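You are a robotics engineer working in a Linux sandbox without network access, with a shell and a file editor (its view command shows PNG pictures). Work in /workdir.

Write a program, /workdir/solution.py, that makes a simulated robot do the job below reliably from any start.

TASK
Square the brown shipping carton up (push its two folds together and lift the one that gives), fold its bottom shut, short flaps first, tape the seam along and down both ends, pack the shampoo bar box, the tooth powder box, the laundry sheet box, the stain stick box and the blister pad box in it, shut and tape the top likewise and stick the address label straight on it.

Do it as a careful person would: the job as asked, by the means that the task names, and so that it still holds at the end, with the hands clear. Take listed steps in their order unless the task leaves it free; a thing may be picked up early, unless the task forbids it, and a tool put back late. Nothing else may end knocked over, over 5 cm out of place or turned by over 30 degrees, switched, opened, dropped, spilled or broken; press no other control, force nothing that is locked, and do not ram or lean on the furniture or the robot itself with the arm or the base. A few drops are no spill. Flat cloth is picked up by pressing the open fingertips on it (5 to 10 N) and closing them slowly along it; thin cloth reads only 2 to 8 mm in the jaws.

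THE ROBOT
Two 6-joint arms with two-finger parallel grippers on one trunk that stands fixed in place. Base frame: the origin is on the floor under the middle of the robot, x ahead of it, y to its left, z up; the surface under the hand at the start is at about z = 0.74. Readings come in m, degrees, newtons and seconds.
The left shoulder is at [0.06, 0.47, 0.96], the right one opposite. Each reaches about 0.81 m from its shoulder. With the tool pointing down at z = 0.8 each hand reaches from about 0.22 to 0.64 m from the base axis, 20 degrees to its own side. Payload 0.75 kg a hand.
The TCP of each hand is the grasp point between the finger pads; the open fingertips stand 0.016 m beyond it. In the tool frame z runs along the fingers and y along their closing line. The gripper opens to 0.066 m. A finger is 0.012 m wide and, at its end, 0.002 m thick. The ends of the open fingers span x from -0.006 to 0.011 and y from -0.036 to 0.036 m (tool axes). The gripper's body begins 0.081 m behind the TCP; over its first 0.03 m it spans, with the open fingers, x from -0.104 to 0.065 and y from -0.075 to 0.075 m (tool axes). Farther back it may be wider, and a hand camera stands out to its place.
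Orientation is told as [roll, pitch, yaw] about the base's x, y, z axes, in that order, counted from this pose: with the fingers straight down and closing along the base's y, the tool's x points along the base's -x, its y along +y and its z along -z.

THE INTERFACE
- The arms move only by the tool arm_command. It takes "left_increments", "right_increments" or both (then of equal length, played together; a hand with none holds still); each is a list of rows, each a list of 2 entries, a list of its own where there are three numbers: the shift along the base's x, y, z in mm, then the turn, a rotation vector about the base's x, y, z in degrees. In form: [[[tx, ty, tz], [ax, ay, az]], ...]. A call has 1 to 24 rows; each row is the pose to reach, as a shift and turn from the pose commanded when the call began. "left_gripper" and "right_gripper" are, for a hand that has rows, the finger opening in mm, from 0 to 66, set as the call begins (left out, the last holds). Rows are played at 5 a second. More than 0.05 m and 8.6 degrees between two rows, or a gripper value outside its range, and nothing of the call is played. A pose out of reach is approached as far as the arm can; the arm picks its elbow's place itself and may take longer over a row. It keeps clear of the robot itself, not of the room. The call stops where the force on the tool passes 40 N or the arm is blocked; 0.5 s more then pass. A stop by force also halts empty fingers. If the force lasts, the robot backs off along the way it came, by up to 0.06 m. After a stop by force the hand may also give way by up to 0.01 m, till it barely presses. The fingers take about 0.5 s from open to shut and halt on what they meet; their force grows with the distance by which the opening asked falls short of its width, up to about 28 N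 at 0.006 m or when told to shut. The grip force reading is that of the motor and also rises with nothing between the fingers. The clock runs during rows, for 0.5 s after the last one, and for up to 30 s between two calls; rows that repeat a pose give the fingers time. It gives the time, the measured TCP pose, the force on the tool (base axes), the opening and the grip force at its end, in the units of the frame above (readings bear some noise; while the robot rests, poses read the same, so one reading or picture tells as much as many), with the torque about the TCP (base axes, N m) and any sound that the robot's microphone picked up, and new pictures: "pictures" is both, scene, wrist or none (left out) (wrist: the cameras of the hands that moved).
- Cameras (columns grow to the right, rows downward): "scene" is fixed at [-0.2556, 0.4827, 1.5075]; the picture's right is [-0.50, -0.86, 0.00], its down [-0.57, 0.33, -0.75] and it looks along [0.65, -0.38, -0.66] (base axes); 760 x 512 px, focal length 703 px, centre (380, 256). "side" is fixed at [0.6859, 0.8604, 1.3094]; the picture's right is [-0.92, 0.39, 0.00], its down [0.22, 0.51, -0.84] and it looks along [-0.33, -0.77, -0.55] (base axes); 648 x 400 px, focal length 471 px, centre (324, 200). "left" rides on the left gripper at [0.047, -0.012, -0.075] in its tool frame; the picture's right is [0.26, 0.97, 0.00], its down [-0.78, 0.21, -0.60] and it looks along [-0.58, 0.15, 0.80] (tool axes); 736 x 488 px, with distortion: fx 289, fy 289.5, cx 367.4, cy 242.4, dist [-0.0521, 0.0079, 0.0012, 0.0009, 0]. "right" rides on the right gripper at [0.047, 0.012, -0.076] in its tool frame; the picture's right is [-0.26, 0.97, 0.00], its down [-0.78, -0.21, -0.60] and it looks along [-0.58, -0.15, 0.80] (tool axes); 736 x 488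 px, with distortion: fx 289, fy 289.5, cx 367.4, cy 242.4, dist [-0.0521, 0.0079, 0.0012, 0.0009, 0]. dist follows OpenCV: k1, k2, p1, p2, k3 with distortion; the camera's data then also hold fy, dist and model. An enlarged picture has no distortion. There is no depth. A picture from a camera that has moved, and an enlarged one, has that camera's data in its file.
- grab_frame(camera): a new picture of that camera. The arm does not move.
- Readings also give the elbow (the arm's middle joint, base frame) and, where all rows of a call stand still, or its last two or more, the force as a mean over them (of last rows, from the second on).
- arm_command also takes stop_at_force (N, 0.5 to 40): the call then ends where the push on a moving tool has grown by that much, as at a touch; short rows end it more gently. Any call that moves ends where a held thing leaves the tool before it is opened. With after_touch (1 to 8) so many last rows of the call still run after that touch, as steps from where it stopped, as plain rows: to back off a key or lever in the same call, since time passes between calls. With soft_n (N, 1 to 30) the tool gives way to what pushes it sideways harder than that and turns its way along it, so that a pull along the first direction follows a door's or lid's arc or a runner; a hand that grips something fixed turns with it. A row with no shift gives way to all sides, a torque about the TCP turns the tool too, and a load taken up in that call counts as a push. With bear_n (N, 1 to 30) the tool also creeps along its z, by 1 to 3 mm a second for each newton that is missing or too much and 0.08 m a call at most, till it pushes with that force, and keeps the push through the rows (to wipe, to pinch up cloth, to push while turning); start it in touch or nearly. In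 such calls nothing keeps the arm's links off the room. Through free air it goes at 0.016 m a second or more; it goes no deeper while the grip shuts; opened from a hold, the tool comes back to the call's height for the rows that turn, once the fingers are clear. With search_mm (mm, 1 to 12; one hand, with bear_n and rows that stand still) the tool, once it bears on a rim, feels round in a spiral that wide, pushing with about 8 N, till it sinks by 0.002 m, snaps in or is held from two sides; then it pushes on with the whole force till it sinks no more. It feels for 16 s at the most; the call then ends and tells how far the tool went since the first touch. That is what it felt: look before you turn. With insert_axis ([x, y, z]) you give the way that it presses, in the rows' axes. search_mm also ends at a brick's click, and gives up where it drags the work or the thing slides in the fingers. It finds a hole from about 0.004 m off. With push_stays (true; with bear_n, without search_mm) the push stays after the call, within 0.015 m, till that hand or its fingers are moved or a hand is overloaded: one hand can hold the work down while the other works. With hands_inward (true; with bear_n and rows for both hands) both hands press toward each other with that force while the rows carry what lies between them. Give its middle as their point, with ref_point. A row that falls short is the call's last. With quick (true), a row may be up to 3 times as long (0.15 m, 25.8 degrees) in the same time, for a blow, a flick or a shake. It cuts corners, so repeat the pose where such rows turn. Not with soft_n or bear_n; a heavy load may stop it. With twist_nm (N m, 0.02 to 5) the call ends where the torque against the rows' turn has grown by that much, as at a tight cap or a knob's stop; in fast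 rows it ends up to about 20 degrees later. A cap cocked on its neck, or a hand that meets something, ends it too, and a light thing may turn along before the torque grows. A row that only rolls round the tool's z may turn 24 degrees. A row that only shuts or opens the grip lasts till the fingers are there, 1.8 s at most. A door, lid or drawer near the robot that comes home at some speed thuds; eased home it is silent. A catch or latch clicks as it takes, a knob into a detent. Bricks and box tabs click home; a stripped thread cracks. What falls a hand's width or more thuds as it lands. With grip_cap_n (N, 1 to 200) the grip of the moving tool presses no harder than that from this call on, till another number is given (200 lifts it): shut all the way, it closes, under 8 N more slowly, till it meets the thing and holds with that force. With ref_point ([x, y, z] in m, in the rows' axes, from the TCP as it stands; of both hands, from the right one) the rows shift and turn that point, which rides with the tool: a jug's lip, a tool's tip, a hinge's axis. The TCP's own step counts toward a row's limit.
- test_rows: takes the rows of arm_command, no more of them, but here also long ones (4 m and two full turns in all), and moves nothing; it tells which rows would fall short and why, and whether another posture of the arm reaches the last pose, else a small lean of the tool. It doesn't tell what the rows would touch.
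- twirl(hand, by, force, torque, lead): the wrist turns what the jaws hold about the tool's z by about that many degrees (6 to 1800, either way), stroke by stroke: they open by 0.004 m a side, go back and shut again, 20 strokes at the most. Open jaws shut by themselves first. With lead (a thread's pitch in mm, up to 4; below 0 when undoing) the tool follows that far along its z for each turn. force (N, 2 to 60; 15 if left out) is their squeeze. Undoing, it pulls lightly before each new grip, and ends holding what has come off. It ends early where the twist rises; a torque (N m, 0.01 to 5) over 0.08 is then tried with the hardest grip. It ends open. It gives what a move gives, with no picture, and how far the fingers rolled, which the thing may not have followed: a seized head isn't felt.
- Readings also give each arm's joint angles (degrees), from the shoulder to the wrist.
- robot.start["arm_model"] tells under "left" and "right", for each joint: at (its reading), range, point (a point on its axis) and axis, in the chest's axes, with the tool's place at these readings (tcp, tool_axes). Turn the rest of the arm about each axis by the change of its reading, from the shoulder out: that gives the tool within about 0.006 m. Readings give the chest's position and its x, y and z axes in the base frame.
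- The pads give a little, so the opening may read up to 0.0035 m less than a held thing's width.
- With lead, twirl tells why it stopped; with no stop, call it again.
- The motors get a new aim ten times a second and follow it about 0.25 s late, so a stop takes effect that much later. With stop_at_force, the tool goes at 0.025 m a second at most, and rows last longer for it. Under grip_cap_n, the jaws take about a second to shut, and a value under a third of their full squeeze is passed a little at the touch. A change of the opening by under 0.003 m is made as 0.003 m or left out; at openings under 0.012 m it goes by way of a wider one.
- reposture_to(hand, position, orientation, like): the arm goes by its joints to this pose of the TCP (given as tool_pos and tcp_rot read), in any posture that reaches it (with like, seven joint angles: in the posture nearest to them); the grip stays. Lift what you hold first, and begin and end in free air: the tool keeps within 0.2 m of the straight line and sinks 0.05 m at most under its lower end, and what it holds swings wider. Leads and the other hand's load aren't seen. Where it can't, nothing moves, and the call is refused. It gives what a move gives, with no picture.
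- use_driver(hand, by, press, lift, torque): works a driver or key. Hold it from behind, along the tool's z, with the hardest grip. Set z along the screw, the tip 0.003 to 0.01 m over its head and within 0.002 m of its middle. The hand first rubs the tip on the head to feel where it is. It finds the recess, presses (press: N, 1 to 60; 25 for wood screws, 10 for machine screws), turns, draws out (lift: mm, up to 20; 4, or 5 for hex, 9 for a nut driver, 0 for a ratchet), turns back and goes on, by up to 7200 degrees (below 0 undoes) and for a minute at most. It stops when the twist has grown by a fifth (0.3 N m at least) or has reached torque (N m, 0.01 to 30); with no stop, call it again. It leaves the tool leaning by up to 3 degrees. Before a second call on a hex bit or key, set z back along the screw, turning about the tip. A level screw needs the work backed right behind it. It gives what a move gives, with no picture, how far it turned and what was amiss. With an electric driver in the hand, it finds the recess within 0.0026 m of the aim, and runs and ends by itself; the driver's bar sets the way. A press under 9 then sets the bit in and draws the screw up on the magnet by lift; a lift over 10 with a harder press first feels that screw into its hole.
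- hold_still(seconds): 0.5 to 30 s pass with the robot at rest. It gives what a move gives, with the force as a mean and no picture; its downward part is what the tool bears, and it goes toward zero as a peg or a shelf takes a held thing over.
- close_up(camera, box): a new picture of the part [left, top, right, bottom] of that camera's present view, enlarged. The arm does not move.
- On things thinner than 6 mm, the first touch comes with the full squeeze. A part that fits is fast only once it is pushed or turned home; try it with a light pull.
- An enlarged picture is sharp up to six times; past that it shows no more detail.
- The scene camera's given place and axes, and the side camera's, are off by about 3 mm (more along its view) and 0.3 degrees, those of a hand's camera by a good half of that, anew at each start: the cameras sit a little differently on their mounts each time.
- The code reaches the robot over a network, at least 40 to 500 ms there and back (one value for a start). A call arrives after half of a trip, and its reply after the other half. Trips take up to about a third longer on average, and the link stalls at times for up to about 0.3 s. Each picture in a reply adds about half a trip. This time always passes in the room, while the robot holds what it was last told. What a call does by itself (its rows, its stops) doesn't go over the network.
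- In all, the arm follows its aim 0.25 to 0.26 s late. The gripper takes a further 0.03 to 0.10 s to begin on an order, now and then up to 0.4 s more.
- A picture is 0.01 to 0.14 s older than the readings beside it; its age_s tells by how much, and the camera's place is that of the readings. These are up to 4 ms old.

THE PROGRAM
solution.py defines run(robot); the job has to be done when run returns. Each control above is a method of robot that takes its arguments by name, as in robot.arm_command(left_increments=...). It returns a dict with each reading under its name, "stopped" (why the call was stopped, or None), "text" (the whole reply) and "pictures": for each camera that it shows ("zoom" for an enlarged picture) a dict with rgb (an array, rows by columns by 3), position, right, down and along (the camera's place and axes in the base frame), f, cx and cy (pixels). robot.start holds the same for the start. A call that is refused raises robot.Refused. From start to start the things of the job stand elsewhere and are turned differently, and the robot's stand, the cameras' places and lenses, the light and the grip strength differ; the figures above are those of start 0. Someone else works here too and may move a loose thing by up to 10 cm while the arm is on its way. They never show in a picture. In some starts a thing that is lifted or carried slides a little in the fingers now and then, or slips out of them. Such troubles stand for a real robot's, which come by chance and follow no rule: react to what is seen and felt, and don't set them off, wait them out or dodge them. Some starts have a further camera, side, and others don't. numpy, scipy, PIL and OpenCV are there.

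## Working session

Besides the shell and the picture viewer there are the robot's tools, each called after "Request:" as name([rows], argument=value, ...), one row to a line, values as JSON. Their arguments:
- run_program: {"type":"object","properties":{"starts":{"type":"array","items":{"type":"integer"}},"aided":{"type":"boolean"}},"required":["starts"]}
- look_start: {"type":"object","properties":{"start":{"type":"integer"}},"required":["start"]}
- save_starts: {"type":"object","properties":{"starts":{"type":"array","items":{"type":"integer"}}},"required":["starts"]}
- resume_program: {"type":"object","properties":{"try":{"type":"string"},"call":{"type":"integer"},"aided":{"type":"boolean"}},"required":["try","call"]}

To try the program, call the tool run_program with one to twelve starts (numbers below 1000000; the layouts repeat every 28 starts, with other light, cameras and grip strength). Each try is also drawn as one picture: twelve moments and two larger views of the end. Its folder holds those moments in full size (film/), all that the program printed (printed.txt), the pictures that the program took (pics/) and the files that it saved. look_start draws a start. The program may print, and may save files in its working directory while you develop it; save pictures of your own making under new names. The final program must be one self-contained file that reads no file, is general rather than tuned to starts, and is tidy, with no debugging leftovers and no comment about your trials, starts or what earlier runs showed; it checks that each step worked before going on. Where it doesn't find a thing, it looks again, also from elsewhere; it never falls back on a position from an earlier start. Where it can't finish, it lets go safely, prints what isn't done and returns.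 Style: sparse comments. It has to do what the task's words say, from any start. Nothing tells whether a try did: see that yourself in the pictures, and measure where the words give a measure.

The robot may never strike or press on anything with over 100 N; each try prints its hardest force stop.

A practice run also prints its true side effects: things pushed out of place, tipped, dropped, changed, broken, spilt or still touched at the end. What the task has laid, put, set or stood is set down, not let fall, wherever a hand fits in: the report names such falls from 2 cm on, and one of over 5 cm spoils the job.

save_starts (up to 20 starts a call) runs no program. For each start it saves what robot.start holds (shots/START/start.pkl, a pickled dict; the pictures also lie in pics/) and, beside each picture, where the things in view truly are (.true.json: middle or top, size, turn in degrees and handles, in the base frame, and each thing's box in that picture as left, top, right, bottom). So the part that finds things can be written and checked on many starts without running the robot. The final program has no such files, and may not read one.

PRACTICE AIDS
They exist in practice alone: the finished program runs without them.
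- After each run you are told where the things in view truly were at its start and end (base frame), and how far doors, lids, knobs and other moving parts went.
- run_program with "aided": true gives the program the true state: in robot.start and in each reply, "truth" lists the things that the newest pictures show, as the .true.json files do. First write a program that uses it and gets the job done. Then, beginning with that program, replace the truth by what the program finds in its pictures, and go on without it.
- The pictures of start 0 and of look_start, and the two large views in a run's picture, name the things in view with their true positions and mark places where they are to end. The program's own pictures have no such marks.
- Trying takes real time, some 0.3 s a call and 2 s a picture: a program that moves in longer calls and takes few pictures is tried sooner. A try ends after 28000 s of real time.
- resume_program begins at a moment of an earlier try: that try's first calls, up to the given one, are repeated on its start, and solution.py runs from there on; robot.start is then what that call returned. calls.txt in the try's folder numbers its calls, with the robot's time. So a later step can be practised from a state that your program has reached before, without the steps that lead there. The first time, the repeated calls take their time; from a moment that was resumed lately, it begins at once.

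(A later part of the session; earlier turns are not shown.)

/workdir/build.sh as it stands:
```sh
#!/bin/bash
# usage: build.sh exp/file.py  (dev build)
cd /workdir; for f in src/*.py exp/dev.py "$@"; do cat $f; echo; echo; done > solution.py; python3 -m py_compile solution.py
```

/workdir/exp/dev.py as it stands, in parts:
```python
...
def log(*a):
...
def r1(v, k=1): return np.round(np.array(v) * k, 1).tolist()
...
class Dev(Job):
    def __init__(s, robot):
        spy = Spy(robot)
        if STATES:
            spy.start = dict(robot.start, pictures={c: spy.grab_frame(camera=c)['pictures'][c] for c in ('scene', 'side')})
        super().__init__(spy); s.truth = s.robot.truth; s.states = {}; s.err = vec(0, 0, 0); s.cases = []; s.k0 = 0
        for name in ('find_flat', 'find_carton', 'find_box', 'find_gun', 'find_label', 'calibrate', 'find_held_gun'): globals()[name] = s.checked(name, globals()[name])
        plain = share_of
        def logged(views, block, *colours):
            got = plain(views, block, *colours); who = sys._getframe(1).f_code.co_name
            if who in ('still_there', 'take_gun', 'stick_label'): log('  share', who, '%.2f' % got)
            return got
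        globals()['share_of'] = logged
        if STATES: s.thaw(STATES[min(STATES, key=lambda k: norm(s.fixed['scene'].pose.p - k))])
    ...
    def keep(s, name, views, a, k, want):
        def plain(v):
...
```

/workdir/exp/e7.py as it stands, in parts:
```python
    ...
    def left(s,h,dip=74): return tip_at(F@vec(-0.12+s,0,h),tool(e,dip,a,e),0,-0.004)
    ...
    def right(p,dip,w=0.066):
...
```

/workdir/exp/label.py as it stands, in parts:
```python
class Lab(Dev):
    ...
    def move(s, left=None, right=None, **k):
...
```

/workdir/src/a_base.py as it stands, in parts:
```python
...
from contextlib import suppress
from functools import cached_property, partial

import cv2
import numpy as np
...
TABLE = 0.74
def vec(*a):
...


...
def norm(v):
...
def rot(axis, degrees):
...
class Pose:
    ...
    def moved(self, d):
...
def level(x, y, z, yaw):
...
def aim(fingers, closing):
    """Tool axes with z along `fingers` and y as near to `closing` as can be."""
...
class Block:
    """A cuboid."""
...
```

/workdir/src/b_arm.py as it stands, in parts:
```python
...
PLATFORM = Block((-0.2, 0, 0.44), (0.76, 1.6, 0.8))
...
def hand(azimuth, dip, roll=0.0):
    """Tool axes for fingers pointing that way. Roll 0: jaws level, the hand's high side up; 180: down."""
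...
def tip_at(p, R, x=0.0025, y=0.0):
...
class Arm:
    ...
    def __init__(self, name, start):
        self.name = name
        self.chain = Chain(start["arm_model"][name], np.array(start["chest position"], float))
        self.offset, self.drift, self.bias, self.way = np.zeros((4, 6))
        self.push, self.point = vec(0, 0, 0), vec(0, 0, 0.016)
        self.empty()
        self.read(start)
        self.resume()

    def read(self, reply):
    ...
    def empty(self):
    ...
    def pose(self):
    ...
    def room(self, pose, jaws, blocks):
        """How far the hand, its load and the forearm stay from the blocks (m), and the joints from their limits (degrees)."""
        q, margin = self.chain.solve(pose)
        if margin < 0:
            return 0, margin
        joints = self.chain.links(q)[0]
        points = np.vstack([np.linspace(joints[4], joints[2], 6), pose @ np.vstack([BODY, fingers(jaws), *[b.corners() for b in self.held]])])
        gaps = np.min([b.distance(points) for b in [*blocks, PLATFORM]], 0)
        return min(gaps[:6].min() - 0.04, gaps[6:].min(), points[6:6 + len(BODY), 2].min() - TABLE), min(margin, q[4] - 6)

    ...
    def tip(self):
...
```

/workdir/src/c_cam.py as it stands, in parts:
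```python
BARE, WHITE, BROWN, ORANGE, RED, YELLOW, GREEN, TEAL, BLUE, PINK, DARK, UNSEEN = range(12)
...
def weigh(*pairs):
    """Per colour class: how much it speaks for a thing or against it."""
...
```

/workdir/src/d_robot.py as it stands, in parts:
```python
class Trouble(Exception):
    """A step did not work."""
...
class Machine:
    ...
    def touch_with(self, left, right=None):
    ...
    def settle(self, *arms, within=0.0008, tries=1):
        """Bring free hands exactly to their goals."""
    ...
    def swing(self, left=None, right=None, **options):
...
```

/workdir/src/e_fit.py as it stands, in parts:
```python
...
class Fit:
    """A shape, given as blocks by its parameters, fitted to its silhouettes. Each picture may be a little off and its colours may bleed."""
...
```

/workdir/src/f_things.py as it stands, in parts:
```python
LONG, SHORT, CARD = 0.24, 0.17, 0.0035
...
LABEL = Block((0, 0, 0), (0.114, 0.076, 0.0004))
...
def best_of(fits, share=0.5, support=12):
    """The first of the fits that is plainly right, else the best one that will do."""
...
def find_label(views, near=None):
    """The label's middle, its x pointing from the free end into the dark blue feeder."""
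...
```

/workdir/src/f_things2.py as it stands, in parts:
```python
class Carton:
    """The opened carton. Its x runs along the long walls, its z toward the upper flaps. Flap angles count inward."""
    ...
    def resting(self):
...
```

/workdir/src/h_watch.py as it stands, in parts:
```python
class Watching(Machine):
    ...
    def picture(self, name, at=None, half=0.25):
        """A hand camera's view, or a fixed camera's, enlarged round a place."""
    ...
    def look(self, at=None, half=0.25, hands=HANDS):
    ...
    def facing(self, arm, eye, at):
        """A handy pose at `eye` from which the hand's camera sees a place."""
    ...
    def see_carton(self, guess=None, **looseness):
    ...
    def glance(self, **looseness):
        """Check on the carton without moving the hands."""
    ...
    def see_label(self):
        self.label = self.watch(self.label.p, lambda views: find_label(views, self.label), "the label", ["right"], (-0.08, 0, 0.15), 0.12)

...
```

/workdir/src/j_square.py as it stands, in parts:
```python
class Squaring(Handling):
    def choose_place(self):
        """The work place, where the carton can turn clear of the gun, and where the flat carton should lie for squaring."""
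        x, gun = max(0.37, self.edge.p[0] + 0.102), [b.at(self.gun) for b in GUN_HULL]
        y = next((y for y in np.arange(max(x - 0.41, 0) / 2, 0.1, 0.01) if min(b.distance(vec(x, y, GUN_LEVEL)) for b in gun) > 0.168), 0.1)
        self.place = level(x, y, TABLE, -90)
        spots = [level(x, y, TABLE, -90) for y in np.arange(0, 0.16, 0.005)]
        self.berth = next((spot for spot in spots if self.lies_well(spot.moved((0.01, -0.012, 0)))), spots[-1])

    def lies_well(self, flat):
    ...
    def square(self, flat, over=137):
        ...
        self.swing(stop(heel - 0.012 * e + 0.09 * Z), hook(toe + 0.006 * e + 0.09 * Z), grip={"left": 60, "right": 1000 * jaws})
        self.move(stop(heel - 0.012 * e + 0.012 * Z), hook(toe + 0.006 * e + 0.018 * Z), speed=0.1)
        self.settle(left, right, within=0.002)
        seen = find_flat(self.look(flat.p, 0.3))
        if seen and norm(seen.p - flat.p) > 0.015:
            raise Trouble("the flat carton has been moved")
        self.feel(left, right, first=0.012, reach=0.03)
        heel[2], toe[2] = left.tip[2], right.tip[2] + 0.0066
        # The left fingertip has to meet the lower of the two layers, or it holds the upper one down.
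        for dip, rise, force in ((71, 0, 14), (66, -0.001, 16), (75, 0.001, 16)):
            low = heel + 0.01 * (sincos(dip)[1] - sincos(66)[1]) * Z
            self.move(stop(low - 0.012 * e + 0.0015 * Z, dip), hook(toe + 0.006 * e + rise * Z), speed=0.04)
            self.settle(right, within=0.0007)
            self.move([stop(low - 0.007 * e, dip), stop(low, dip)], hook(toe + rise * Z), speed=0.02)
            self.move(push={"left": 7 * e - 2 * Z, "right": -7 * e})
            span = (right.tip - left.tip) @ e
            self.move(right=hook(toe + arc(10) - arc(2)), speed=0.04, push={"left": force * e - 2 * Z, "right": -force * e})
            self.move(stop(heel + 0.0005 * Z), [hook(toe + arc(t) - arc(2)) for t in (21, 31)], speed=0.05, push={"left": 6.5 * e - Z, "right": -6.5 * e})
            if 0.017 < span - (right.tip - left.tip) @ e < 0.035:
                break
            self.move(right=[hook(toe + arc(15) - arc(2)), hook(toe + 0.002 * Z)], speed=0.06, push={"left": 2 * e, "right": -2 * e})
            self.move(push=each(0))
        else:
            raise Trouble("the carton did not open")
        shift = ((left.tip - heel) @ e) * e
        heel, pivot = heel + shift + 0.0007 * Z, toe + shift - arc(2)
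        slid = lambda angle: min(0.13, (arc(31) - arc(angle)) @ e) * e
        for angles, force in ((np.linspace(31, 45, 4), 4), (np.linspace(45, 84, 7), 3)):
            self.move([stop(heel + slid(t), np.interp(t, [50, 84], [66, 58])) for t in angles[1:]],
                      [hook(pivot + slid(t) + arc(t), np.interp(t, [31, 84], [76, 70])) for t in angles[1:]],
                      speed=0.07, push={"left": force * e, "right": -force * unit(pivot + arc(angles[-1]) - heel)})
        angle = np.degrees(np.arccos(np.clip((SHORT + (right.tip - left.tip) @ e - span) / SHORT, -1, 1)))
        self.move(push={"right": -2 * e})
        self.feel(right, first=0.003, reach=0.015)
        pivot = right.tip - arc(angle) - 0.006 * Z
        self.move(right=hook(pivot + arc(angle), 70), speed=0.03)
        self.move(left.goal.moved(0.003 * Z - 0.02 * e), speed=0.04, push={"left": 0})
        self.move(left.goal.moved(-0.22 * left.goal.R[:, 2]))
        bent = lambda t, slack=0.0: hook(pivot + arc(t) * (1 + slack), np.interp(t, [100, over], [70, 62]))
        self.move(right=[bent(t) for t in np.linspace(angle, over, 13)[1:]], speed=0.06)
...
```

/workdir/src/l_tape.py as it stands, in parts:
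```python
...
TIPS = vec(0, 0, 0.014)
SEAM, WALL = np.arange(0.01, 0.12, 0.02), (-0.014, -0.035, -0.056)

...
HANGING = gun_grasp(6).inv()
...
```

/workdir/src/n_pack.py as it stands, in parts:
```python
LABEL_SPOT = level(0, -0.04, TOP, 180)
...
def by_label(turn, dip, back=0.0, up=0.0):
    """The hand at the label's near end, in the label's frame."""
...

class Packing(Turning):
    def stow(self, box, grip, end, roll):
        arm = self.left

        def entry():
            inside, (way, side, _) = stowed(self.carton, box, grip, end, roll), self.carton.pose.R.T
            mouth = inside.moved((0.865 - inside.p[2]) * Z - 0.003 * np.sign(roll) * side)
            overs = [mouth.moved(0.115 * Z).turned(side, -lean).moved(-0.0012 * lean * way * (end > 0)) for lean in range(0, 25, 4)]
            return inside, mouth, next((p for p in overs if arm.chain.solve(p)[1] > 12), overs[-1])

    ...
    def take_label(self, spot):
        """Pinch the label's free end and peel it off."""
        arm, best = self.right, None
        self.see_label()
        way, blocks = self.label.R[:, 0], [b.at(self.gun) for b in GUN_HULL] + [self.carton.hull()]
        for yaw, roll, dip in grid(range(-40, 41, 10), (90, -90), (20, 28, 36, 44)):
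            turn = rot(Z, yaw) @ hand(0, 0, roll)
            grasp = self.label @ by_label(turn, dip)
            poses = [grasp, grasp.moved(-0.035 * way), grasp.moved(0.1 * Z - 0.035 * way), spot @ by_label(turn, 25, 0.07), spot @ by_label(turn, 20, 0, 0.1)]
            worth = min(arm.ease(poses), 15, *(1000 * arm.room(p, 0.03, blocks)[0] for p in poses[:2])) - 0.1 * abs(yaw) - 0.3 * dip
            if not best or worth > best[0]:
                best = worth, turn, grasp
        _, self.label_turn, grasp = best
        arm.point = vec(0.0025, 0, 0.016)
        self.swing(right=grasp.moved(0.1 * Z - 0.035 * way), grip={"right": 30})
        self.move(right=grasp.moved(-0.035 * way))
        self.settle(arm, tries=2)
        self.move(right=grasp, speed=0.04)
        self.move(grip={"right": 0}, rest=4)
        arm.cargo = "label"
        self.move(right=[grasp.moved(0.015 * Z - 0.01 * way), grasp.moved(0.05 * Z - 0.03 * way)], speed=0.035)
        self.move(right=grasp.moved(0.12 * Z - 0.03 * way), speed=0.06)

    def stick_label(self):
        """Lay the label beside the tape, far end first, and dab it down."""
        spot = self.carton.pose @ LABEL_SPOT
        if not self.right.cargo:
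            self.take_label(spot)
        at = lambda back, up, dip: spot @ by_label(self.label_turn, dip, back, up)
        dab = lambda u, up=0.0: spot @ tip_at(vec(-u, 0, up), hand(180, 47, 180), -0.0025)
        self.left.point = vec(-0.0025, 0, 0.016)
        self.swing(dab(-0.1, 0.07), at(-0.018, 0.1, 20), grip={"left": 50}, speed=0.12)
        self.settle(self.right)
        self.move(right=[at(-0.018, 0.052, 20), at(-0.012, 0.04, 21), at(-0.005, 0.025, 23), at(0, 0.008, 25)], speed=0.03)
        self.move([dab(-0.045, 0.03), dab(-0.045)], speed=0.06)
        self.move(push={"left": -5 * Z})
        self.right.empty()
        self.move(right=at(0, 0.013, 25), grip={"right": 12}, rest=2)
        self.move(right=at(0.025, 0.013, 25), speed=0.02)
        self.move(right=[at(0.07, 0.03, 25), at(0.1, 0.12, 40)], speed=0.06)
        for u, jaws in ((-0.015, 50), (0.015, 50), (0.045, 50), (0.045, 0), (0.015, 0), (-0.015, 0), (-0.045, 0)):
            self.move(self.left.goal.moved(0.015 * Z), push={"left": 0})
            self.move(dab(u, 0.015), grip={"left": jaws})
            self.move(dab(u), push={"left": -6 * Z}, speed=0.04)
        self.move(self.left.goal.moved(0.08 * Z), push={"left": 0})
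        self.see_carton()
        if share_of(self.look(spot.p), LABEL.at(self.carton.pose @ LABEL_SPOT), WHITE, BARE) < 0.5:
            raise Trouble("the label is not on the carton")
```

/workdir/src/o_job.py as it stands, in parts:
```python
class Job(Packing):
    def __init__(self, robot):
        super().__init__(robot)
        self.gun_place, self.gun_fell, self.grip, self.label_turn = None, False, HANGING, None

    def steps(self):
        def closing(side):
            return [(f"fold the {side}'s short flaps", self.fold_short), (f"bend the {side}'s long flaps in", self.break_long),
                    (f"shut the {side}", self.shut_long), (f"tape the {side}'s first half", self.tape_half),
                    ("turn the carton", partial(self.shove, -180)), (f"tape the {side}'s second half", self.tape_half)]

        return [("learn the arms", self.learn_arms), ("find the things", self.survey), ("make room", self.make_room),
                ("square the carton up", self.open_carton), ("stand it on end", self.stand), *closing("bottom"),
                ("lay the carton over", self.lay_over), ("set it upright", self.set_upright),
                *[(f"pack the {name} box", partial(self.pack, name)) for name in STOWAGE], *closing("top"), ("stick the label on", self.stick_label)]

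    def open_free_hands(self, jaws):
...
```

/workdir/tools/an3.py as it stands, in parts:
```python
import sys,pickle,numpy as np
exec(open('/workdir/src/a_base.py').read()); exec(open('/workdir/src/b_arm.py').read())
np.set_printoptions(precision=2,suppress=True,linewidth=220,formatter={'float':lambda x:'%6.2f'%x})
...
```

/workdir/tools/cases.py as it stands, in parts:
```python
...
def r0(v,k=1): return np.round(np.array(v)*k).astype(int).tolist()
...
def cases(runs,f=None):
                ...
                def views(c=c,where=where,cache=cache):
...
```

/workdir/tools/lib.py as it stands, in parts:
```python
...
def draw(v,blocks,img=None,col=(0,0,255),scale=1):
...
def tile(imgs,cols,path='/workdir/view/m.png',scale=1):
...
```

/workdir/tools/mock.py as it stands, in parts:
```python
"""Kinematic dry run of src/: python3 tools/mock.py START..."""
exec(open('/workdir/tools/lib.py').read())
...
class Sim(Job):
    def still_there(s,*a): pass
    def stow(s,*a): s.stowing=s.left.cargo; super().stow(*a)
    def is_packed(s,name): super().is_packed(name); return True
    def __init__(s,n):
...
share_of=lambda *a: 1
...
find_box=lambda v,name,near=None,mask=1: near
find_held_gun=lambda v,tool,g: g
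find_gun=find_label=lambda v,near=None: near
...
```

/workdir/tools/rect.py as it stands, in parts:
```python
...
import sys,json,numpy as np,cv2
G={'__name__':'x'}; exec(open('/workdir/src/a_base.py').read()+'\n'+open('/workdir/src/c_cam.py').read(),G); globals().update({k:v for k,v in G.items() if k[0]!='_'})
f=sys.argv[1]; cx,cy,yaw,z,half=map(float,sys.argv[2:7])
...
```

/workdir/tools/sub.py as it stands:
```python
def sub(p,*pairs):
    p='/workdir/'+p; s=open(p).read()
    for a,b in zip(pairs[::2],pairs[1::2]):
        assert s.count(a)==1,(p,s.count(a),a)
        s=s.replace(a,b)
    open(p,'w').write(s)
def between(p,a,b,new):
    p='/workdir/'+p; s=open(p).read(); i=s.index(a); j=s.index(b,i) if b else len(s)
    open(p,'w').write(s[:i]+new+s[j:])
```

View /workdir/view/m.png

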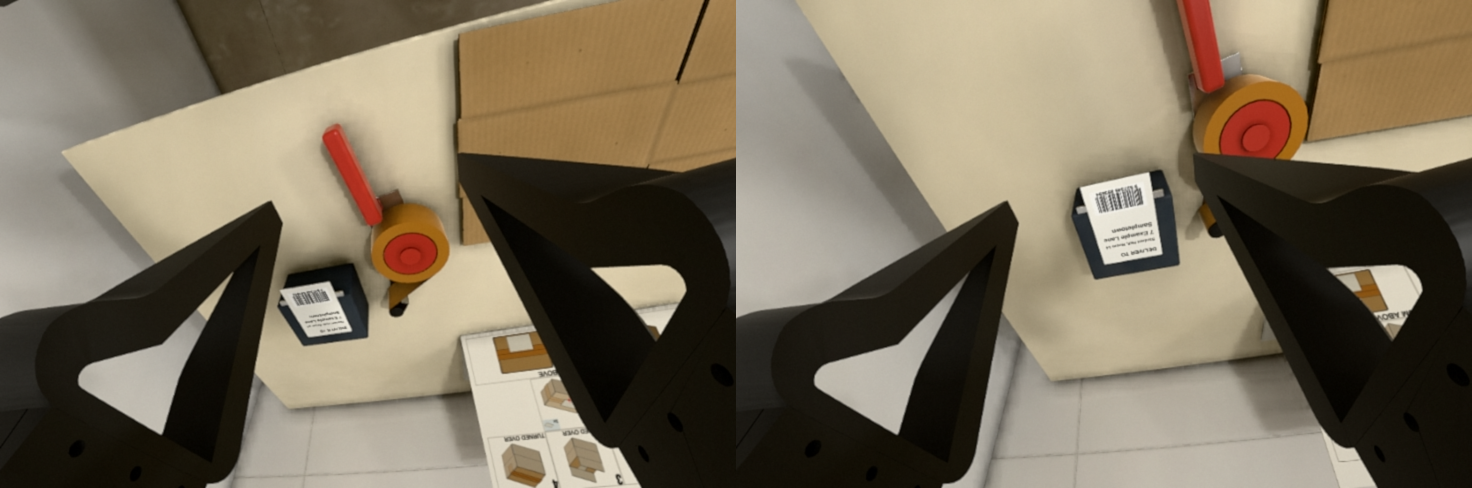

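```bash
cd /workdir; python - <<'EOF'
exec(open('tools/sub.py').read())
sub('src/b_arm.py','''        self.offset, self.drift, self.bias, self.way = np.zeros((4, 6))
''','''        self.foot = Block(self.chain.shoulder - 0.07 * Z, (0.2, 0.16, 0.12))
        self.offset, self.drift, self.bias, self.way = np.zeros((4, 6))
''','[*blocks, PLATFORM]]','[*blocks, PLATFORM, self.foot]]')
sub('src/l_tape.py','(-0.014, -0.035, -0.056)','(-0.016, -0.037, -0.057)')
sub('src/a_base.py','from functools import cached_property, partial\n','from functools import cached_property, partial\nfrom itertools import cycle, islice\n')
sub('src/j_square.py','''class Squaring(Handling):
''','''# The left hand's dip, the right fingertip's rise and the push, taken in turn till the carton opens.
SQUARING = (71, 0, 14), (66, -0.001, 16), (75, 0.0007, 16), (69, -0.0017, 15)


class Squaring(Handling):
''',
'''        # The left fingertip has to meet the lower of the two layers, or it holds the upper one down.
        for dip, rise, force in ((71, 0, 14), (66, -0.001, 16), (75, 0.001, 16)):
''','''        apart = lambda: (right.tip - left.tip) @ e
        # The left fingertip has to meet the lower of the two layers, or it holds the upper one down.
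        for dip, rise, force in islice(self.squaring, 3):
''',
'''            self.settle(right, within=0.0007)
''','''            self.settle(right, within=0.0012, tries=3)
''',
'''            span = (right.tip - left.tip) @ e
            self.move(right=hook(toe + arc(10) - arc(2)), speed=0.04, push={"left": force * e - 2 * Z, "right": -force * e})
            self.move(stop(heel + 0.0005 * Z), [hook(toe + arc(t) - arc(2)) for t in (21, 31)], speed=0.05, push={"left": 6.5 * e - Z, "right": -6.5 * e})
            if 0.017 < span - (right.tip - left.tip) @ e < 0.035:
                break
''','''            span = apart()
            if span < LONG + SHORT - 0.008:
                raise Trouble("a finger missed the fold")
            self.move(right=hook(toe + arc(10) - arc(2)), speed=0.04, push={"left": force * e - 2 * Z, "right": -force * e})
            if apart() > span - 0.012:
                self.move(stop(heel + 0.0005 * Z), [hook(toe + arc(t) - arc(2)) for t in (21, 31)], speed=0.05, push={"left": 6.5 * e - Z, "right": -6.5 * e})
            if apart() < span - 0.035 or right.tip[2] < toe[2] + 0.05:
                raise Trouble("a finger slipped off the fold")
            if apart() < span - 0.017:
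                break
''',
'(SHORT + (right.tip - left.tip) @ e - span)','(SHORT + apart() - span)')
sub('src/o_job.py','''        self.gun_place, self.gun_fell, self.grip, self.label_turn = None, False, HANGING, None
''','''        self.squaring = cycle(SQUARING)
        self.gun_place, self.gun_fell, self.grip, self.label_turn = None, False, HANGING, None
''')
sub('src/h_watch.py','''lambda views: find_label(views, self.label), "the label", ["right"], (-0.08, 0, 0.15), 0.12)''',
'''lambda views: find_label(views[-1:], self.label) or find_label(views, self.label),
                                "the label", ["right"], (-0.08, 0, 0.15), 0.12)''')
sub('src/n_pack.py','''class Packing(Turning):
''','''def find_held_label(view, pinch):
    """How far the label's pinched end is off the place and axes given, and by how much the label is turned in its plane."""
    def fitted(turn):
        held = lambda x: pinch @ Pose(x[:3] / 1000, rot(Y, x[4]) @ rot(Z, turn + x[3]))
        fit = Fit([view], lambda x: [LABEL.at(held(x) @ Pose(0.042 * X))], vec(15, 15, 3, 12, 3),
                  weigh((range(DARK), -1), ([WHITE], 1), ([BARE, DARK], -0.5)), 25, 0.006)
        fit.off = pinch.R @ fit.x[:3] / 1000, turn + fit.x[3]
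        return fit

    fit = best_of(map(fitted, (0, 17, -17, 34, -34)), 0.6, 25)
    return fit and fit.off


class Packing(Turning):
''',
'grasp = self.label @ by_label(turn, dip)','grasp = self.label @ by_label(turn, dip, 0.003, 0.005)',
'''    def stick_label(self):
        """Lay the label beside the tape, far end first, and dab it down."""
        spot = self.carton.pose @ LABEL_SPOT
        if not self.right.cargo:
            self.take_label(spot)
        at = lambda back, up, dip: spot @ by_label(self.label_turn, dip, back, up)
        dab = lambda u, up=0.0: spot @ tip_at(vec(-u, 0, up), hand(180, 47, 180), -0.0025)
        self.left.point = vec(-0.0025, 0, 0.016)
        self.swing(dab(-0.1, 0.07), at(-0.018, 0.1, 20), grip={"left": 50}, speed=0.12)
        self.settle(self.right)
''','''    def line_up_label(self, spot):
        """Hang the label over its spot, look at it and set it straight. Gives where the hand has to aim."""
        target, eye = spot, spot.p + (-0.02, 0.1, 0.17)
        over = lambda up: target @ by_label(self.label_turn, 20, -0.018, up)
        self.swing(self.facing(self.left, eye, spot.p + 0.05 * Z), over(0.11), grip={"left": 66}, speed=0.12)
        for _ in range(5):
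            self.move(right=over(0.08), speed=0.06, rest=1)
            self.settle(self.right)
            seen = find_held_label(self.picture("left"), spot @ Pose((-0.021, 0, 0.08), rot(Y, 33)))
            if not seen:
                self.swing(self.facing(self.left, self.left.goal.p + (0.02, 0, 0.01), spot.p + 0.05 * Z), rest=1)
                continue
            shift, turn = seen[0] * (1, 1, 0), seen[1]
            target, self.label_turn = target.moved(-shift), rot(Z, -turn) @ self.label_turn
            if norm(shift) < 0.006 and abs(turn) < 3:
                return target
        if not seen:
            self.right.empty()
        raise Trouble("the label doesn't hang straight in the hand")

    def stick_label(self):
        """Lay the label beside the tape, far end first, and dab it down."""
        spot = self.see_carton().pose @ LABEL_SPOT
        if not self.right.cargo:
            self.take_label(spot)
        target = self.line_up_label(spot)
        at = lambda back, up, dip: target @ by_label(self.label_turn, dip, back, up)
        dab = lambda u, up=0.0: spot @ tip_at(vec(-u, 0, up), hand(180, 47, 180), -0.0025)
        self.left.point = vec(-0.0025, 0, 0.016)
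        self.swing(dab(-0.1, 0.07), grip={"left": 50})
''')
EOF
sed -n '/def stick_label/,$p' src/n_pack.py
cat > tools/t_lab3.py <<'EOF'
__name__='x'
exec(open('/workdir/tools/cases.py').read())
ims=[]
for c in cases([67],'low'):
    v=[v for v in c['views']() if v.name=='left'][0]
    spot=Carton(level(0.38, 0.02, TABLE, -90), upper=SHUT, lower=SHUT).resting().pose@LABEL_SPOT
    for turn in (0,20,-28):
        pinch=spot@Pose((-0.021,0,0.06),rot(Y,33)@rot(Z,turn)); t0=time.time()
        got=find_held_label(v,pinch); t=c['truth']['address label']
        if not got: print('NONE'); continue
        L=Pose(pinch.p+got[0],pinch.R@rot(Z,got[1]))@Pose(0.042*X)
        print(c['tag'],r0(got[0],1000),'%.1f'%(got[1]+turn),'centre',r0(L.p,1000),'true',r0(t['centre']+c['err'],1000),t['yaw'],'%.2fs'%(time.time()-t0))
    ims.append(draw(v,[LABEL.at(L)]))
tile(ims,3,scale=0.7)
EOF
python tools/t_lab3.py
```

```text
    def stick_label(self):
        """Lay the label beside the tape, far end first, and dab it down."""
        spot = self.see_carton().pose @ LABEL_SPOT
        if not self.right.cargo:
            self.take_label(spot)
        target = self.line_up_label(spot)
        at = lambda back, up, dip: target @ by_label(self.label_turn, dip, back, up)
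        dab = lambda u, up=0.0: spot @ tip_at(vec(-u, 0, up), hand(180, 47, 180), -0.0025)
        self.left.point = vec(-0.0025, 0, 0.016)
        self.swing(dab(-0.1, 0.07), grip={"left": 50})
        self.move(right=[at(-0.018, 0.052, 20), at(-0.012, 0.04, 21), at(-0.005, 0.025, 23), at(0, 0.008, 25)], speed=0.03)
        self.move([dab(-0.045, 0.03), dab(-0.045)], speed=0.06)
        self.move(push={"left": -5 * Z})
        self.right.empty()
        self.move(right=at(0, 0.013, 25), grip={"right": 12}, rest=2)
        self.move(right=at(0.025, 0.013, 25), speed=0.02)
        self.move(right=[at(0.07, 0.03, 25), at(0.1, 0.12, 40)], speed=0.06)
        for u, jaws in ((-0.015, 50), (0.015, 50), (0.045, 50), (0.045, 0), (0.015, 0), (-0.015, 0), (-0.045, 0)):
            self.move(self.left.goal.moved(0.015 * Z), push={"left": 0})
            self.move(dab(u, 0.015), grip={"left": jaws})
            self.move(dab(u), push={"left": -6 * Z}, speed=0.04)
        self.move(self.left.goal.moved(0.08 * Z), push={"left": 0})
        self.see_carton()
        if share_of(self.look(spot.p), LABEL.at(self.carton.pose @ LABEL_SPOT), WHITE, BARE) < 0.5:
            raise Trouble("the label is not on the carton")
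067/40#14 s1 [-2, -1, -1] 0.4 centre [338, 33, 883] true [337, 27, 878] 1.0 0.06s
067/40#14 s1 [-2, -1, -1] 0.6 centre [338, 33, 883] true [337, 27, 878] 1.0 0.01s
067/40#14 s1 [-2, -1, -2] 0.3 centre [338, 33, 883] true [337, 27, 878] 1.0 0.01s
067/43#14 s1 [3, 3, -2] 0.7 centre [342, 37, 883] true [339, 38, 880] 0.0 0.05s
067/43#14 s1 [3, 3, -2] 0.8 centre [342, 37, 883] true [339, 38, 880] 0.0 0.01s
067/43#14 s1 [3, 3, -2] 0.6 centre [342, 38, 883] true [339, 38, 880] 0.0 0.01s
067/48#14 s1 [-4, 2, -1] 10.7 centre [328, 36, 884] true [328, 35, 882] 10.0 0.05s
067/48#14 s1 [-4, 2, -1] 10.8 centre [328, 36, 884] true [328, 35, 882] 10.0 0.01s
067/48#14 s1 [-4, 2, -1] 10.4 centre [328, 36, 884] true [328, 35, 882] 10.0 0.01s
```

```bash
cd /workdir; python - <<'EOF'
exec(open('tools/sub.py').read())
between('src/n_pack.py','    def line_up_label','        at = lambda back, up, dip: target','''    def line_up_label(self):
        """Hang the label over its spot, look at it and set it straight. Gives the spot, and where the hand has to aim."""
        target = self.carton.pose @ LABEL_SPOT
        over = lambda up: target @ by_label(self.label_turn, 20, -0.018, up)
        post = lambda x: self.facing(self.left, target.p + (x, 0.1, 0.17), target.p + 0.05 * Z)
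        self.swing(post(-0.02), over(0.11), grip={"left": 66}, speed=0.12, rest=1)
        target = spot = self.glance().pose @ LABEL_SPOT
        pinch = spot @ Pose((-0.021, 0, 0.08), rot(Y, 33))
        for k in range(4):
            self.move(right=over(0.08), speed=0.06, rest=1)
            self.settle(self.right)
            view = self.picture("left")
            seen = find_held_label(view, pinch)
            if seen:
                shift, turn = seen[0] * (1, 1, 0), seen[1]
                target, self.label_turn = target.moved(-shift), rot(Z, -turn) @ self.label_turn
                if norm(shift) < 0.005 and abs(turn) < 2.5:
                    break
            elif k and share_of([view], LABEL.at(pinch @ Pose(0.042 * X)), WHITE, BARE) < 0.15:
                self.right.empty()
                raise Trouble("the label is not in the hand")
            else:
                self.swing(post(0.025 * k), rest=1)
        return spot, target

    def stick_label(self):
        """Lay the label beside the tape, far end first, and dab it down."""
        if not self.right.cargo:
            self.take_label(self.carton.pose @ LABEL_SPOT)
        spot, target = self.line_up_label()
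''')
sub('exp/dev.py',"""        plain = share_of
""","""        held = find_held_label
        def told(view, pinch):
            got = held(view, pinch); log('  held label', got and (r0(got[0], 1000), r1(got[1]))); s.keep('find_held_label', [view], (pinch,), {}, None)
            return got
        globals()['find_held_label'] = told
        plain = share_of
""")
sub('tools/mock.py','find_held_gun=lambda v,tool,g: g','find_held_gun=lambda v,tool: None\nfind_held_label=lambda v,p: (vec(0,0,0),0)\nfind_bare=lambda v,c: np.zeros(9,bool)')
EOF
cat tools/mockall.sh; nproc; (time tools/mockall.sh) 2>&1 | cut -c1-260
```

```text
#!/bin/bash
cd /workdir; export OMP_NUM_THREADS=1 OPENBLAS_NUM_THREADS=1
(python tools/mock.py $(seq 0 2 27) > /tmp/a.txt 2>&1 &  python tools/mock.py $(seq 1 2 27) > /tmp/b.txt 2>&1; wait); cat /tmp/a.txt /tmp/b.txt | sed -e 's/| calls.*//' -e 's/roll_over:[0-9]*r gun 4;\?//g' | grep -v '^ *$' | cut -c1-${1:-500}
2
== 0 place [38, 2] berth [37, 0] l:sh l:to drag[-7, 0]/8 
== 2 place [38, 2] berth [37, 6] l:la l:st drag[2, 5]/0 
== 4 place [38, 2] berth [37, 0] l:sh l:bl drag[-8, 3]/0 
== 6 place [38, 2] berth [37, 0] l:sh l:la drag[-9, 7]/24 
== 8 place [38, 2] berth [37, 4] pull:st 50 l:st drag[-4, -3]/22 
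== 10 place [38, 4] berth [37, 14] drag[-8, 1]/0 
    fold_short:5l limit 2
== 12 place [38, 2] berth [41, 0] l:sh l:bl pull:la 50 pull:st 80 l:st drag[-5, -1]/1 
== 14 place [38, 2] berth [37, 2] l:sh pull:la 95 l:la drag[0, 5]/3 
== 16 place [38, 2] berth [37, 8] l:sh drag[-4, -5]/-11 
== 18 place [38, 2] berth [37, 0] drag[-5, 7]/-25 
== 20 place [38, 2] berth [37, 4] l:sh pull:st 65 drag[-9, -4]/-10 
== 22 place [38, 2] berth [37, 0] l:la l:st drag[-4, 4]/-3 
== 24 place [38, 2] berth [37, 0] l:to pull:bl 50 r:bl l:bl drag[-3, 3]/0 
    stow:10l limit 1
== 26 place [38, 2] berth [37, 10] l:la drag[-4, 4]/5 
    drag:16r gun -2; drag:19r gun -2;   
== 1 place [38, 2] berth [37, 0] l:sh l:bl drag[4, 9]/-5 
    stick_label:15r limit 1
== 3 place [38, 2] berth [37, 0] l:sh l:st pull:bl 110 l:bl drag[-8, 3]/0 
== 5 place [38, 2] berth [37, 0] l:to l:bl pull:st 95 l:st drag[1, 5]/2 
== 7 place [38, 2] berth [37, 2] l:to drag[-4, -3]/-99 drag[-2, -2]/-49 
== 9 place [38, 2] berth [40, 2] l:bl drag[-4, 2]/3 
    shove:19r limit 2; stick_label:15r limit 1
== 11 place [38, 2] berth [41, 5] l:bl drag[-10, -2]/0 
    stick_label:15r limit 1
== 13 place [38, 2] berth [37, 0] l:sh l:to l:st r:bl l:bl drag[-7, 21]/-30 
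== 15 place [38, 3] berth [37, 10] l:bl pull:st 65 l:st drag[-7, -4]/0 
== 17 place [38, 2] berth [37, 0] r:bl l:bl drag[8, 2]/0 
== 19 place [43, 3] berth [46, 6] l:bl pull:la 65 pull:st 98 l:st drag[-4, -6]/-2 
    shut_long:5l limit 1; shut_long:6l limit 1; put_gun:5r limit 1; put_gun:8r limit 2; shove:19r limit 1
== 21 place [38, 3] berth [41, 12] pull:bl 95 
    stow:10l limit 1
== 23 place [38, 2] berth [37, 0] l:sh drag[-12, -6]/0 
== 25 place [38, 2] berth [37, 5] pull:st 80 l:st drag[-8, -2]/0 
== 27 place [38, 3] berth [37, 13] l:la drag[-2, 5]/22 

real	4m9.078s
user	8m9.769s
sys	0m0.182s
```

```bash
cd /workdir; for n in 1 19; do V=1 python tools/mock.py $n | tail -1 | cut -c1-600 & done; wait; sed -n '/def stick_label/,+16p' src/n_pack.py | tail -3
```

```text
    shut_long:5l limit 1 [30, 52, 19, 39, 90, 119]; shut_long:6l limit 1 [30, 56, 20, 39, 86, 116]; put_gun:5r limit 1 [28, 53, 22, -5, 88, 15]; put_gun:8r limit 2 [28, 52, 25, -5, 86, 15]; shove:19r limit 1 [36, 55, 23, 7, 74, -103]
    stick_label:15r limit 1 [34, 3, 117, 62, 46, 174]
        self.move(right=at(0.025, 0.013, 25), speed=0.02)
        self.move(right=[at(0.07, 0.03, 25), at(0.1, 0.12, 40)], speed=0.06)
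        for u, jaws in ((-0.015, 50), (0.015, 50), (0.045, 50), (0.045, 0), (0.015, 0), (-0.015, 0), (-0.045, 0)):
```

```bash
cd /workdir; python - <<'EOF'
exec(open('tools/sub.py').read())
between('src/n_pack.py','    def stick_label',None,'''    def is_labelled(self):
        return share_of(self.look(self.carton.pose.p), LABEL.at(self.carton.pose @ LABEL_SPOT), WHITE, BARE) > 0.5

    def lay_label(self):
        """Lay the label beside the tape, far end first, and hold that end down while the fingers leave the other."""
        if not self.right.cargo:
            if self.is_labelled():
                return
            self.take_label(self.carton.pose @ LABEL_SPOT)
        spot, target = self.line_up_label()
        at = lambda back, up, dip: target @ by_label(self.label_turn, dip, back, up)
        self.touch_with((-0.0025, 0, 0.016), (0.0025, 0, 0.016))
        self.swing(on_label(spot, 0.1, 0.07), grip={"left": 50})
        self.move(right=[at(-0.018, 0.052, 20), at(-0.012, 0.04, 21), at(-0.005, 0.025, 23), at(0, 0.008, 25)], speed=0.03)
        self.move([on_label(spot, 0.045, 0.03), on_label(spot, 0.045)], speed=0.06)
        self.move(push={"left": -5 * Z})
        self.right.empty()
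        self.move(right=at(0, 0.013, 25), grip={"right": 12}, rest=2)
        self.move(right=at(0.025, 0.013, 25), speed=0.02)
        self.move(right=[at(0.07, 0.03, 25), at(0.1, 0.12, 25)], speed=0.06)

    def press_label(self):
        spot = self.carton.pose @ LABEL_SPOT
        if not self.left.push.any():
            self.swing(on_label(spot, 0.045, 0.02), grip={"left": 50})
        for along, jaws in ((0.015, 50), (-0.015, 50), (-0.045, 50), (-0.045, 0), (-0.015, 0), (0.015, 0), (0.045, 0)):
            self.move(self.left.goal.moved(0.015 * Z), push={"left": 0})
            self.move(on_label(spot, along, 0.015), grip={"left": jaws})
            self.move(on_label(spot, along), push={"left": -6 * Z}, speed=0.04)
        self.move(self.left.goal.moved(0.08 * Z), push={"left": 0})
        self.see_carton()
        if not self.is_labelled():
            raise Trouble("the label is not on the carton")
''')
sub('src/n_pack.py','''def find_held_label(''','''def on_label(spot, along, up=0.0):
    return spot @ tip_at(vec(along, 0, up), hand(180, 47, 180), -0.0025)


def find_held_label(''')
sub('src/o_job.py',''' *closing("top"), ("stick the label on", self.stick_label)]''',''' *closing("top"),
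                ("lay the label on", self.lay_label), ("press it down", self.press_label)]''')
sub('exp/dev.py',"'stick_label'","'is_labelled', 'line_up_label'")
sub('tools/mock.py',"    def still_there(s,*a): pass\n","    def still_there(s,*a): pass\n    def is_labelled(s): return s.label_turn is not None\n")
EOF
for n in 1 9; do python tools/mock.py $n | cut -c1-300 & done; wait; ./build.sh
```

```text
== 9 place [38, 2] berth [40, 2] l:bl drag[-4, 2]/3 | calls 499 t 811 cpu 14
    shove:19r limit 2
== 1 place [38, 2] berth [37, 0] l:sh l:bl drag[4, 9]/-5 | calls 513 t 831 cpu 19
    
```

```bash
cd /workdir; python - <<'EOF'
exec(open('tools/sub.py').read())
sub('src/n_pack.py','''            if self.is_labelled():
                return
''','''            if self.label_turn is not None and self.is_labelled():
                return
''')
import random
random.seed(1)
print([28*random.randrange(100,35000)+l for l in (24, 25, 26, 27, 16, 17, 20, 15, 7, 13, 19, 21)])
EOF
./build.sh; cp -r src old/src_068
```

```text
[249364, 118605, 470874, 219183, 911920, 827613, 869392, 699399, 388059, 175041, 898035, 54817]
```

Request:
run_program(starts=[249364,118605,470874,219183,911920,827613,869392,699399,388059,175041,898035,54817], aided=false)

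```text
start 249364: the program ran to its end; ended at 1564 s after 1218 calls; force stops 0; side effects: none; picture: runs/068_start249364/film.png
truly, at the start (base frame, m): brown shipping carton middle [0.403, 0.055, 0.742], turned -90.0 degrees; shampoo bar box middle [0.269, 0.313, 0.757], turned 33.0 degrees; brown shipping carton inside top [0.358, 0.055, 0.828], turned -90.0 degrees; tooth powder box middle [0.503, 0.239, 0.758], turned 34.0 degrees; laundry sheet box middle [0.577, 0.371, 0.755], turned -22.0 degrees; stain stick box middle [0.44, 0.406, 0.756], turned 2.0 degrees; blister pad box middle [0.603, -0.06, 0.753], turned 166.0 degrees; address label middle [0.513, -0.48, 0.815], turned -90.0 degrees; brown shipping carton back bottom flap middle [0.309, -0.115, 0.752], turned to 0.0 degrees (shut 90.0, open 0.0); brown shipping carton right bottom flap middle [0.313, -0.15, 0.745], turned to -0.0 degrees (shut 90.0, open 0.0); brown shipping carton back wall middle [0.403, -0.115, 0.752], turned to 178.0 degrees (shut 90.0, open 0.0); brown shipping carton front bottom flap middle [0.309, 0.055, 0.742], turned to 0.0 degrees (shut 90.0, open 0.0); brown shipping carton left bottom flap middle [0.313, 0.09, 0.749], turned to 0.0 degrees (shut 90.0, open 0.0); brown shipping carton right wall middle [0.403, -0.15, 0.745], turned to 2.0 degrees (shut 90.0, open 0.0); brown shipping carton left wall middle [0.403, 0.09, 0.749], turned to 2.0 degrees (shut 90.0, open 0.0); brown shipping carton left top flap middle [0.493, 0.09, 0.749], turned to 0.0 degrees (shut 90.0, open 0.0)
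truly, at the end (base frame, m): brown shipping carton middle [0.295, 0.017, 0.792], turned 92.0 degrees; address label middle [0.513, -0.48, 0.815], turned -90.0 degrees; brown shipping carton left top flap middle [0.385, -0.061, 0.839], turned to 90.0 degrees (shut 90.0, open 0.0); brown shipping carton right top flap middle [0.378, 0.096, 0.839], turned to 90.0 degrees (shut 90.0, open 0.0); red tape gun middle [0.411, -0.344, 0.769], turned 9.0 degrees; brown shipping carton left wall middle [0.385, -0.104, 0.792], turned to 91.1 degrees (shut 90.0, open 0.0); brown shipping carton right wall middle [0.378, 0.139, 0.792], turned to 91.1 degrees (shut 90.0, open 0.0); brown shipping carton front top flap middle [0.338, 0.018, 0.843], turned to 90.3 degrees (shut 90.0, open 0.0); brown shipping carton back top flap middle [0.425, 0.017, 0.843], turned to 90.3 degrees (shut 90.0, open 0.0); label feeder middle [0.539, -0.48, 0.777], turned -90.0 degrees
truly, parts that move: brown shipping carton back bottom flap turns from 90 (shut) to 0 (open) degrees: 0 at the start, -8.5 to 90.3 on the way, 90 at the end; brown shipping carton right bottom flap turns from 90 (shut) to 0 (open) degrees: -0 at the start, -0 to 106.9 on the way, 89.7 at the end; brown shipping carton back wall turns from 90 (shut) to 0 (open) degrees: 178 at the start, 45 to 178 on the way, 88.9 at the end; brown shipping carton front bottom flap turns from 90 (shut) to 0 (open) degrees: 0 at the start, -4.4 to 90.3 on the way, 90 at the end; brown shipping carton left bottom flap turns from 90 (shut) to 0 (open) degrees: 0 at the start, 0 to 102.3 on the way, 89.7 at the end; brown shipping carton right wall turns from 90 (shut) to 0 (open) degrees: 2 at the start, 2 to 135 on the way, 91.1 at the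 end; brown shipping carton left wall turns from 90 (shut) to 0 (open) degrees: 2 at the start, 2 to 135 on the way, 91.1 at the end; brown shipping carton left top flap turns from 90 (shut) to 0 (open) degrees: 0 at the start, 0 to 106.3 on the way, 90 at the end
Gave up: the tape has a gap. Not done: tape the top's first half; turn the carton; tape the top's second half; lay the label on; press it down

start 118605: the program ran to its end; ended at 261 s after 186 calls; force stops 1, the hardest at 40 N; side effects: none; picture: runs/068_start118605/film.png
truly, at the start (base frame, m): brown shipping carton middle [0.453, 0.155, 0.742], turned -90.0 degrees; shampoo bar box middle [0.405, 0.389, 0.757], turned 78.0 degrees; brown shipping carton inside top [0.408, 0.155, 0.828], turned -90.0 degrees; tooth powder box middle [0.633, 0.398, 0.758], turned 109.0 degrees; laundry sheet box middle [0.67, 0.177, 0.755], turned 175.0 degrees; stain stick box middle [0.621, 0.054, 0.756], turned 87.0 degrees; blister pad box middle [0.679, 0.301, 0.753], turned -1.0 degrees; address label middle [0.563, -0.38, 0.815], turned -90.0 degrees; brown shipping carton back bottom flap middle [0.359, -0.015, 0.752], turned to 0.0 degrees (shut 90.0, open 0.0); brown shipping carton right bottom flap middle [0.363, -0.05, 0.745], turned to -0.0 degrees (shut 90.0, open 0.0); brown shipping carton back wall middle [0.453, -0.015, 0.752], turned to 178.0 degrees (shut 90.0, open 0.0); brown shipping carton right wall middle [0.453, -0.05, 0.745], turned to 2.0 degrees (shut 90.0, open 0.0); brown shipping carton front bottom flap middle [0.359, 0.155, 0.742], turned to 0.0 degrees (shut 90.0, open 0.0); brown shipping carton left bottom flap middle [0.363, 0.19, 0.749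], turned to 0.0 degrees (shut 90.0, open 0.0); brown shipping carton left wall middle [0.453, 0.19, 0.749], turned to 2.0 degrees (shut 90.0, open 0.0); brown shipping carton left top flap middle [0.543, 0.19, 0.749], turned to 0.0 degrees (shut 90.0, open 0.0)
truly, at the end (base frame, m): brown shipping carton middle [0.369, 0.083, 0.743], turned -94.0 degrees; shampoo bar box middle [0.405, 0.389, 0.757], turned 78.0 degrees; brown shipping carton inside top [0.322, 0.086, 0.829], turned -94.0 degrees; tooth powder box middle [0.633, 0.398, 0.758], turned 109.0 degrees; laundry sheet box middle [0.67, 0.177, 0.755], turned 175.0 degrees; stain stick box middle [0.478, 0.519, 0.756], turned -150.0 degrees; blister pad box middle [0.679, 0.301, 0.753], turned -1.0 degrees; address label middle [0.563, -0.38, 0.815], turned -90.0 degrees; brown shipping carton back bottom flap middle [0.263, -0.07, 0.803], turned to 0.0 degrees (shut 90.0, open 0.0); brown shipping carton back wall middle [0.357, -0.076, 0.805], turned to 160.0 degrees (shut 90.0, open 0.0); brown shipping carton right bottom flap middle [0.265, -0.111, 0.77], turned to -0.1 degrees (shut 90.0, open 0.0); brown shipping carton right wall middle [0.355, -0.117, 0.772], turned to 20.0 degrees (shut 90.0, open 0.0); brown shipping carton left bottom flap middle [0.281, 0.13, 0.774], turned to -0.2 degrees (shut 90.0, open 0.0); brown shipping carton back top flap middle [0.45, -0.082, 0.807], turned to -0.7 degrees (shut 90.0, open 0.0); brown shipping carton left wall middle [0.371, 0.124, 0.776], turned to 20.0 degrees (shut 90.0, open 0.0); brown shipping carton right top flap middle [0.444, -0.122, 0.775], turned to 1.8 degrees (shut 90.0, open 0.0)
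truly, parts that move: brown shipping carton back bottom flap turns from 90 (shut) to 0 (open) degrees: 0 at the start, 0 to 0 on the way, 0 at the end; brown shipping carton right bottom flap turns from 90 (shut) to 0 (open) degrees: -0 at the start, -0.1 to -0 on the way, -0.1 at the end; brown shipping carton back wall turns from 90 (shut) to 0 (open) degrees: 178 at the start, 116.7 to 178 on the way, 160 at the end; brown shipping carton right wall turns from 90 (shut) to 0 (open) degrees: 2 at the start, 2 to 63.3 on the way, 20 at the end; brown shipping carton front bottom flap turns from 90 (shut) to 0 (open) degrees: 0 at the start, 0 to 0 on the way, 0 at the end; brown shipping carton left bottom flap turns from 90 (shut) to 0 (open) degrees: 0 at the start, -0.2 to 0 on the way, -0.2 at the end; brown shipping carton left wall turns from 90 (shut) to 0 (open) degrees: 2 at the start, 2 to 63.3 on the way, 20 at the end; brown shipping carton left top flap turns from 90 (shut) to 0 (open) degrees: 0 at the start, 0 to 0 on the way, 0 at the end
Gave up: the flat carton is not to be seen where it should be. Not done: square the carton up; stand it on end; fold the bottom's short flaps; bend the bottom's long flaps in; shut the bottom; tape the bottom's first half; turn the carton; tape the bottom's second half; lay the carton over; set it upright; pack the shampoo bar box; pack the tooth powder box; pack the blister pad box; pack the stain stick box; pack the laundry sheet box; fold the top's short flaps; bend the top's long flaps in; shut the top; tape the top's first half; turn the carton; tape the top's second half; lay the label on; press it down

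start 470874: the program ran to its end; ended at 520 s after 372 calls; force stops 1, the hardest at 47 N; side effects: none; picture: runs/068_start470874/film.png
truly, at the start (base frame, m): brown shipping carton middle [0.423, 0.145, 0.742], turned -96.0 degrees; shampoo bar box middle [0.499, 0.537, 0.757], turned -27.0 degrees; brown shipping carton inside top [0.379, 0.15, 0.828], turned -96.0 degrees; tooth powder box middle [0.386, 0.497, 0.758], turned 83.0 degrees; laundry sheet box middle [0.302, 0.346, 0.755], turned -26.0 degrees; stain stick box middle [0.45, 0.38, 0.756], turned -91.0 degrees; blister pad box middle [0.564, 0.408, 0.753], turned 50.0 degrees; address label middle [0.647, -0.303, 0.815], turned -75.0 degrees; brown shipping carton back bottom flap middle [0.312, -0.014, 0.752], turned to 0.0 degrees (shut 90.0, open 0.0); brown shipping carton back wall middle [0.406, -0.024, 0.752], turned to 178.0 degrees (shut 90.0, open 0.0); brown shipping carton front bottom flap middle [0.33, 0.155, 0.742], turned to 0.0 degrees (shut 90.0, open 0.0); brown shipping carton left bottom flap middle [0.337, 0.189, 0.749], turned to 0.0 degrees (shut 90.0, open 0.0); brown shipping carton left wall middle [0.427, 0.18, 0.749], turned to 2.0 degrees (shut 90.0, open 0.0); brown shipping carton back top flap middle [0.499, -0.033, 0.752], turned to 0.0 degrees (shut 90.0, open 0.0); red tape gun middle [0.388, -0.223, 0.769], turned 10.0 degrees; brown shipping carton front top flap middle [0.516, 0.136, 0.742], turned to 0.0 degrees (shut 90.0, open 0.0)
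truly, at the end (base frame, m): brown shipping carton middle [0.45, 0.027, 0.876], turned 94.0 degrees; shampoo bar box middle [0.499, 0.537, 0.757], turned -27.0 degrees; brown shipping carton inside top [0.363, 0.02, 0.921], turned 94.0 degrees; tooth powder box middle [0.386, 0.497, 0.758], turned 83.0 degrees; laundry sheet box middle [0.434, 0.649, 0.755], turned 24.0 degrees; stain stick box middle [0.45, 0.38, 0.756], turned -91.0 degrees; blister pad box middle [0.564, 0.408, 0.753], turned 50.0 degrees; address label middle [0.647, -0.303, 0.815], turned -75.0 degrees; brown shipping carton right bottom flap middle [0.358, 0.097, 0.923], turned to 90.0 degrees (shut 90.0, open 0.0); brown shipping carton front bottom flap middle [0.407, 0.023, 0.927], turned to 90.3 degrees (shut 90.0, open 0.0); brown shipping carton back bottom flap middle [0.32, 0.014, 0.927], turned to 90.3 degrees (shut 90.0, open 0.0); brown shipping carton right wall middle [0.354, 0.14, 0.876], turned to 90.8 degrees (shut 90.0, open 0.0); brown shipping carton left bottom flap middle [0.368, -0.06, 0.923], turned to 90.0 degrees (shut 90.0, open 0.0); brown shipping carton back wall middle [0.277, 0.011, 0.876], turned to 89.2 degrees (shut 90.0, open 0.0); brown shipping carton right top flap middle [0.354, 0.14, 0.787], turned to 0.0 degrees (shut 90.0, open 0.0); brown shipping carton left wall middle [0.372, -0.103, 0.876], turned to 90.8 degrees (shut 90.0, open 0.0)
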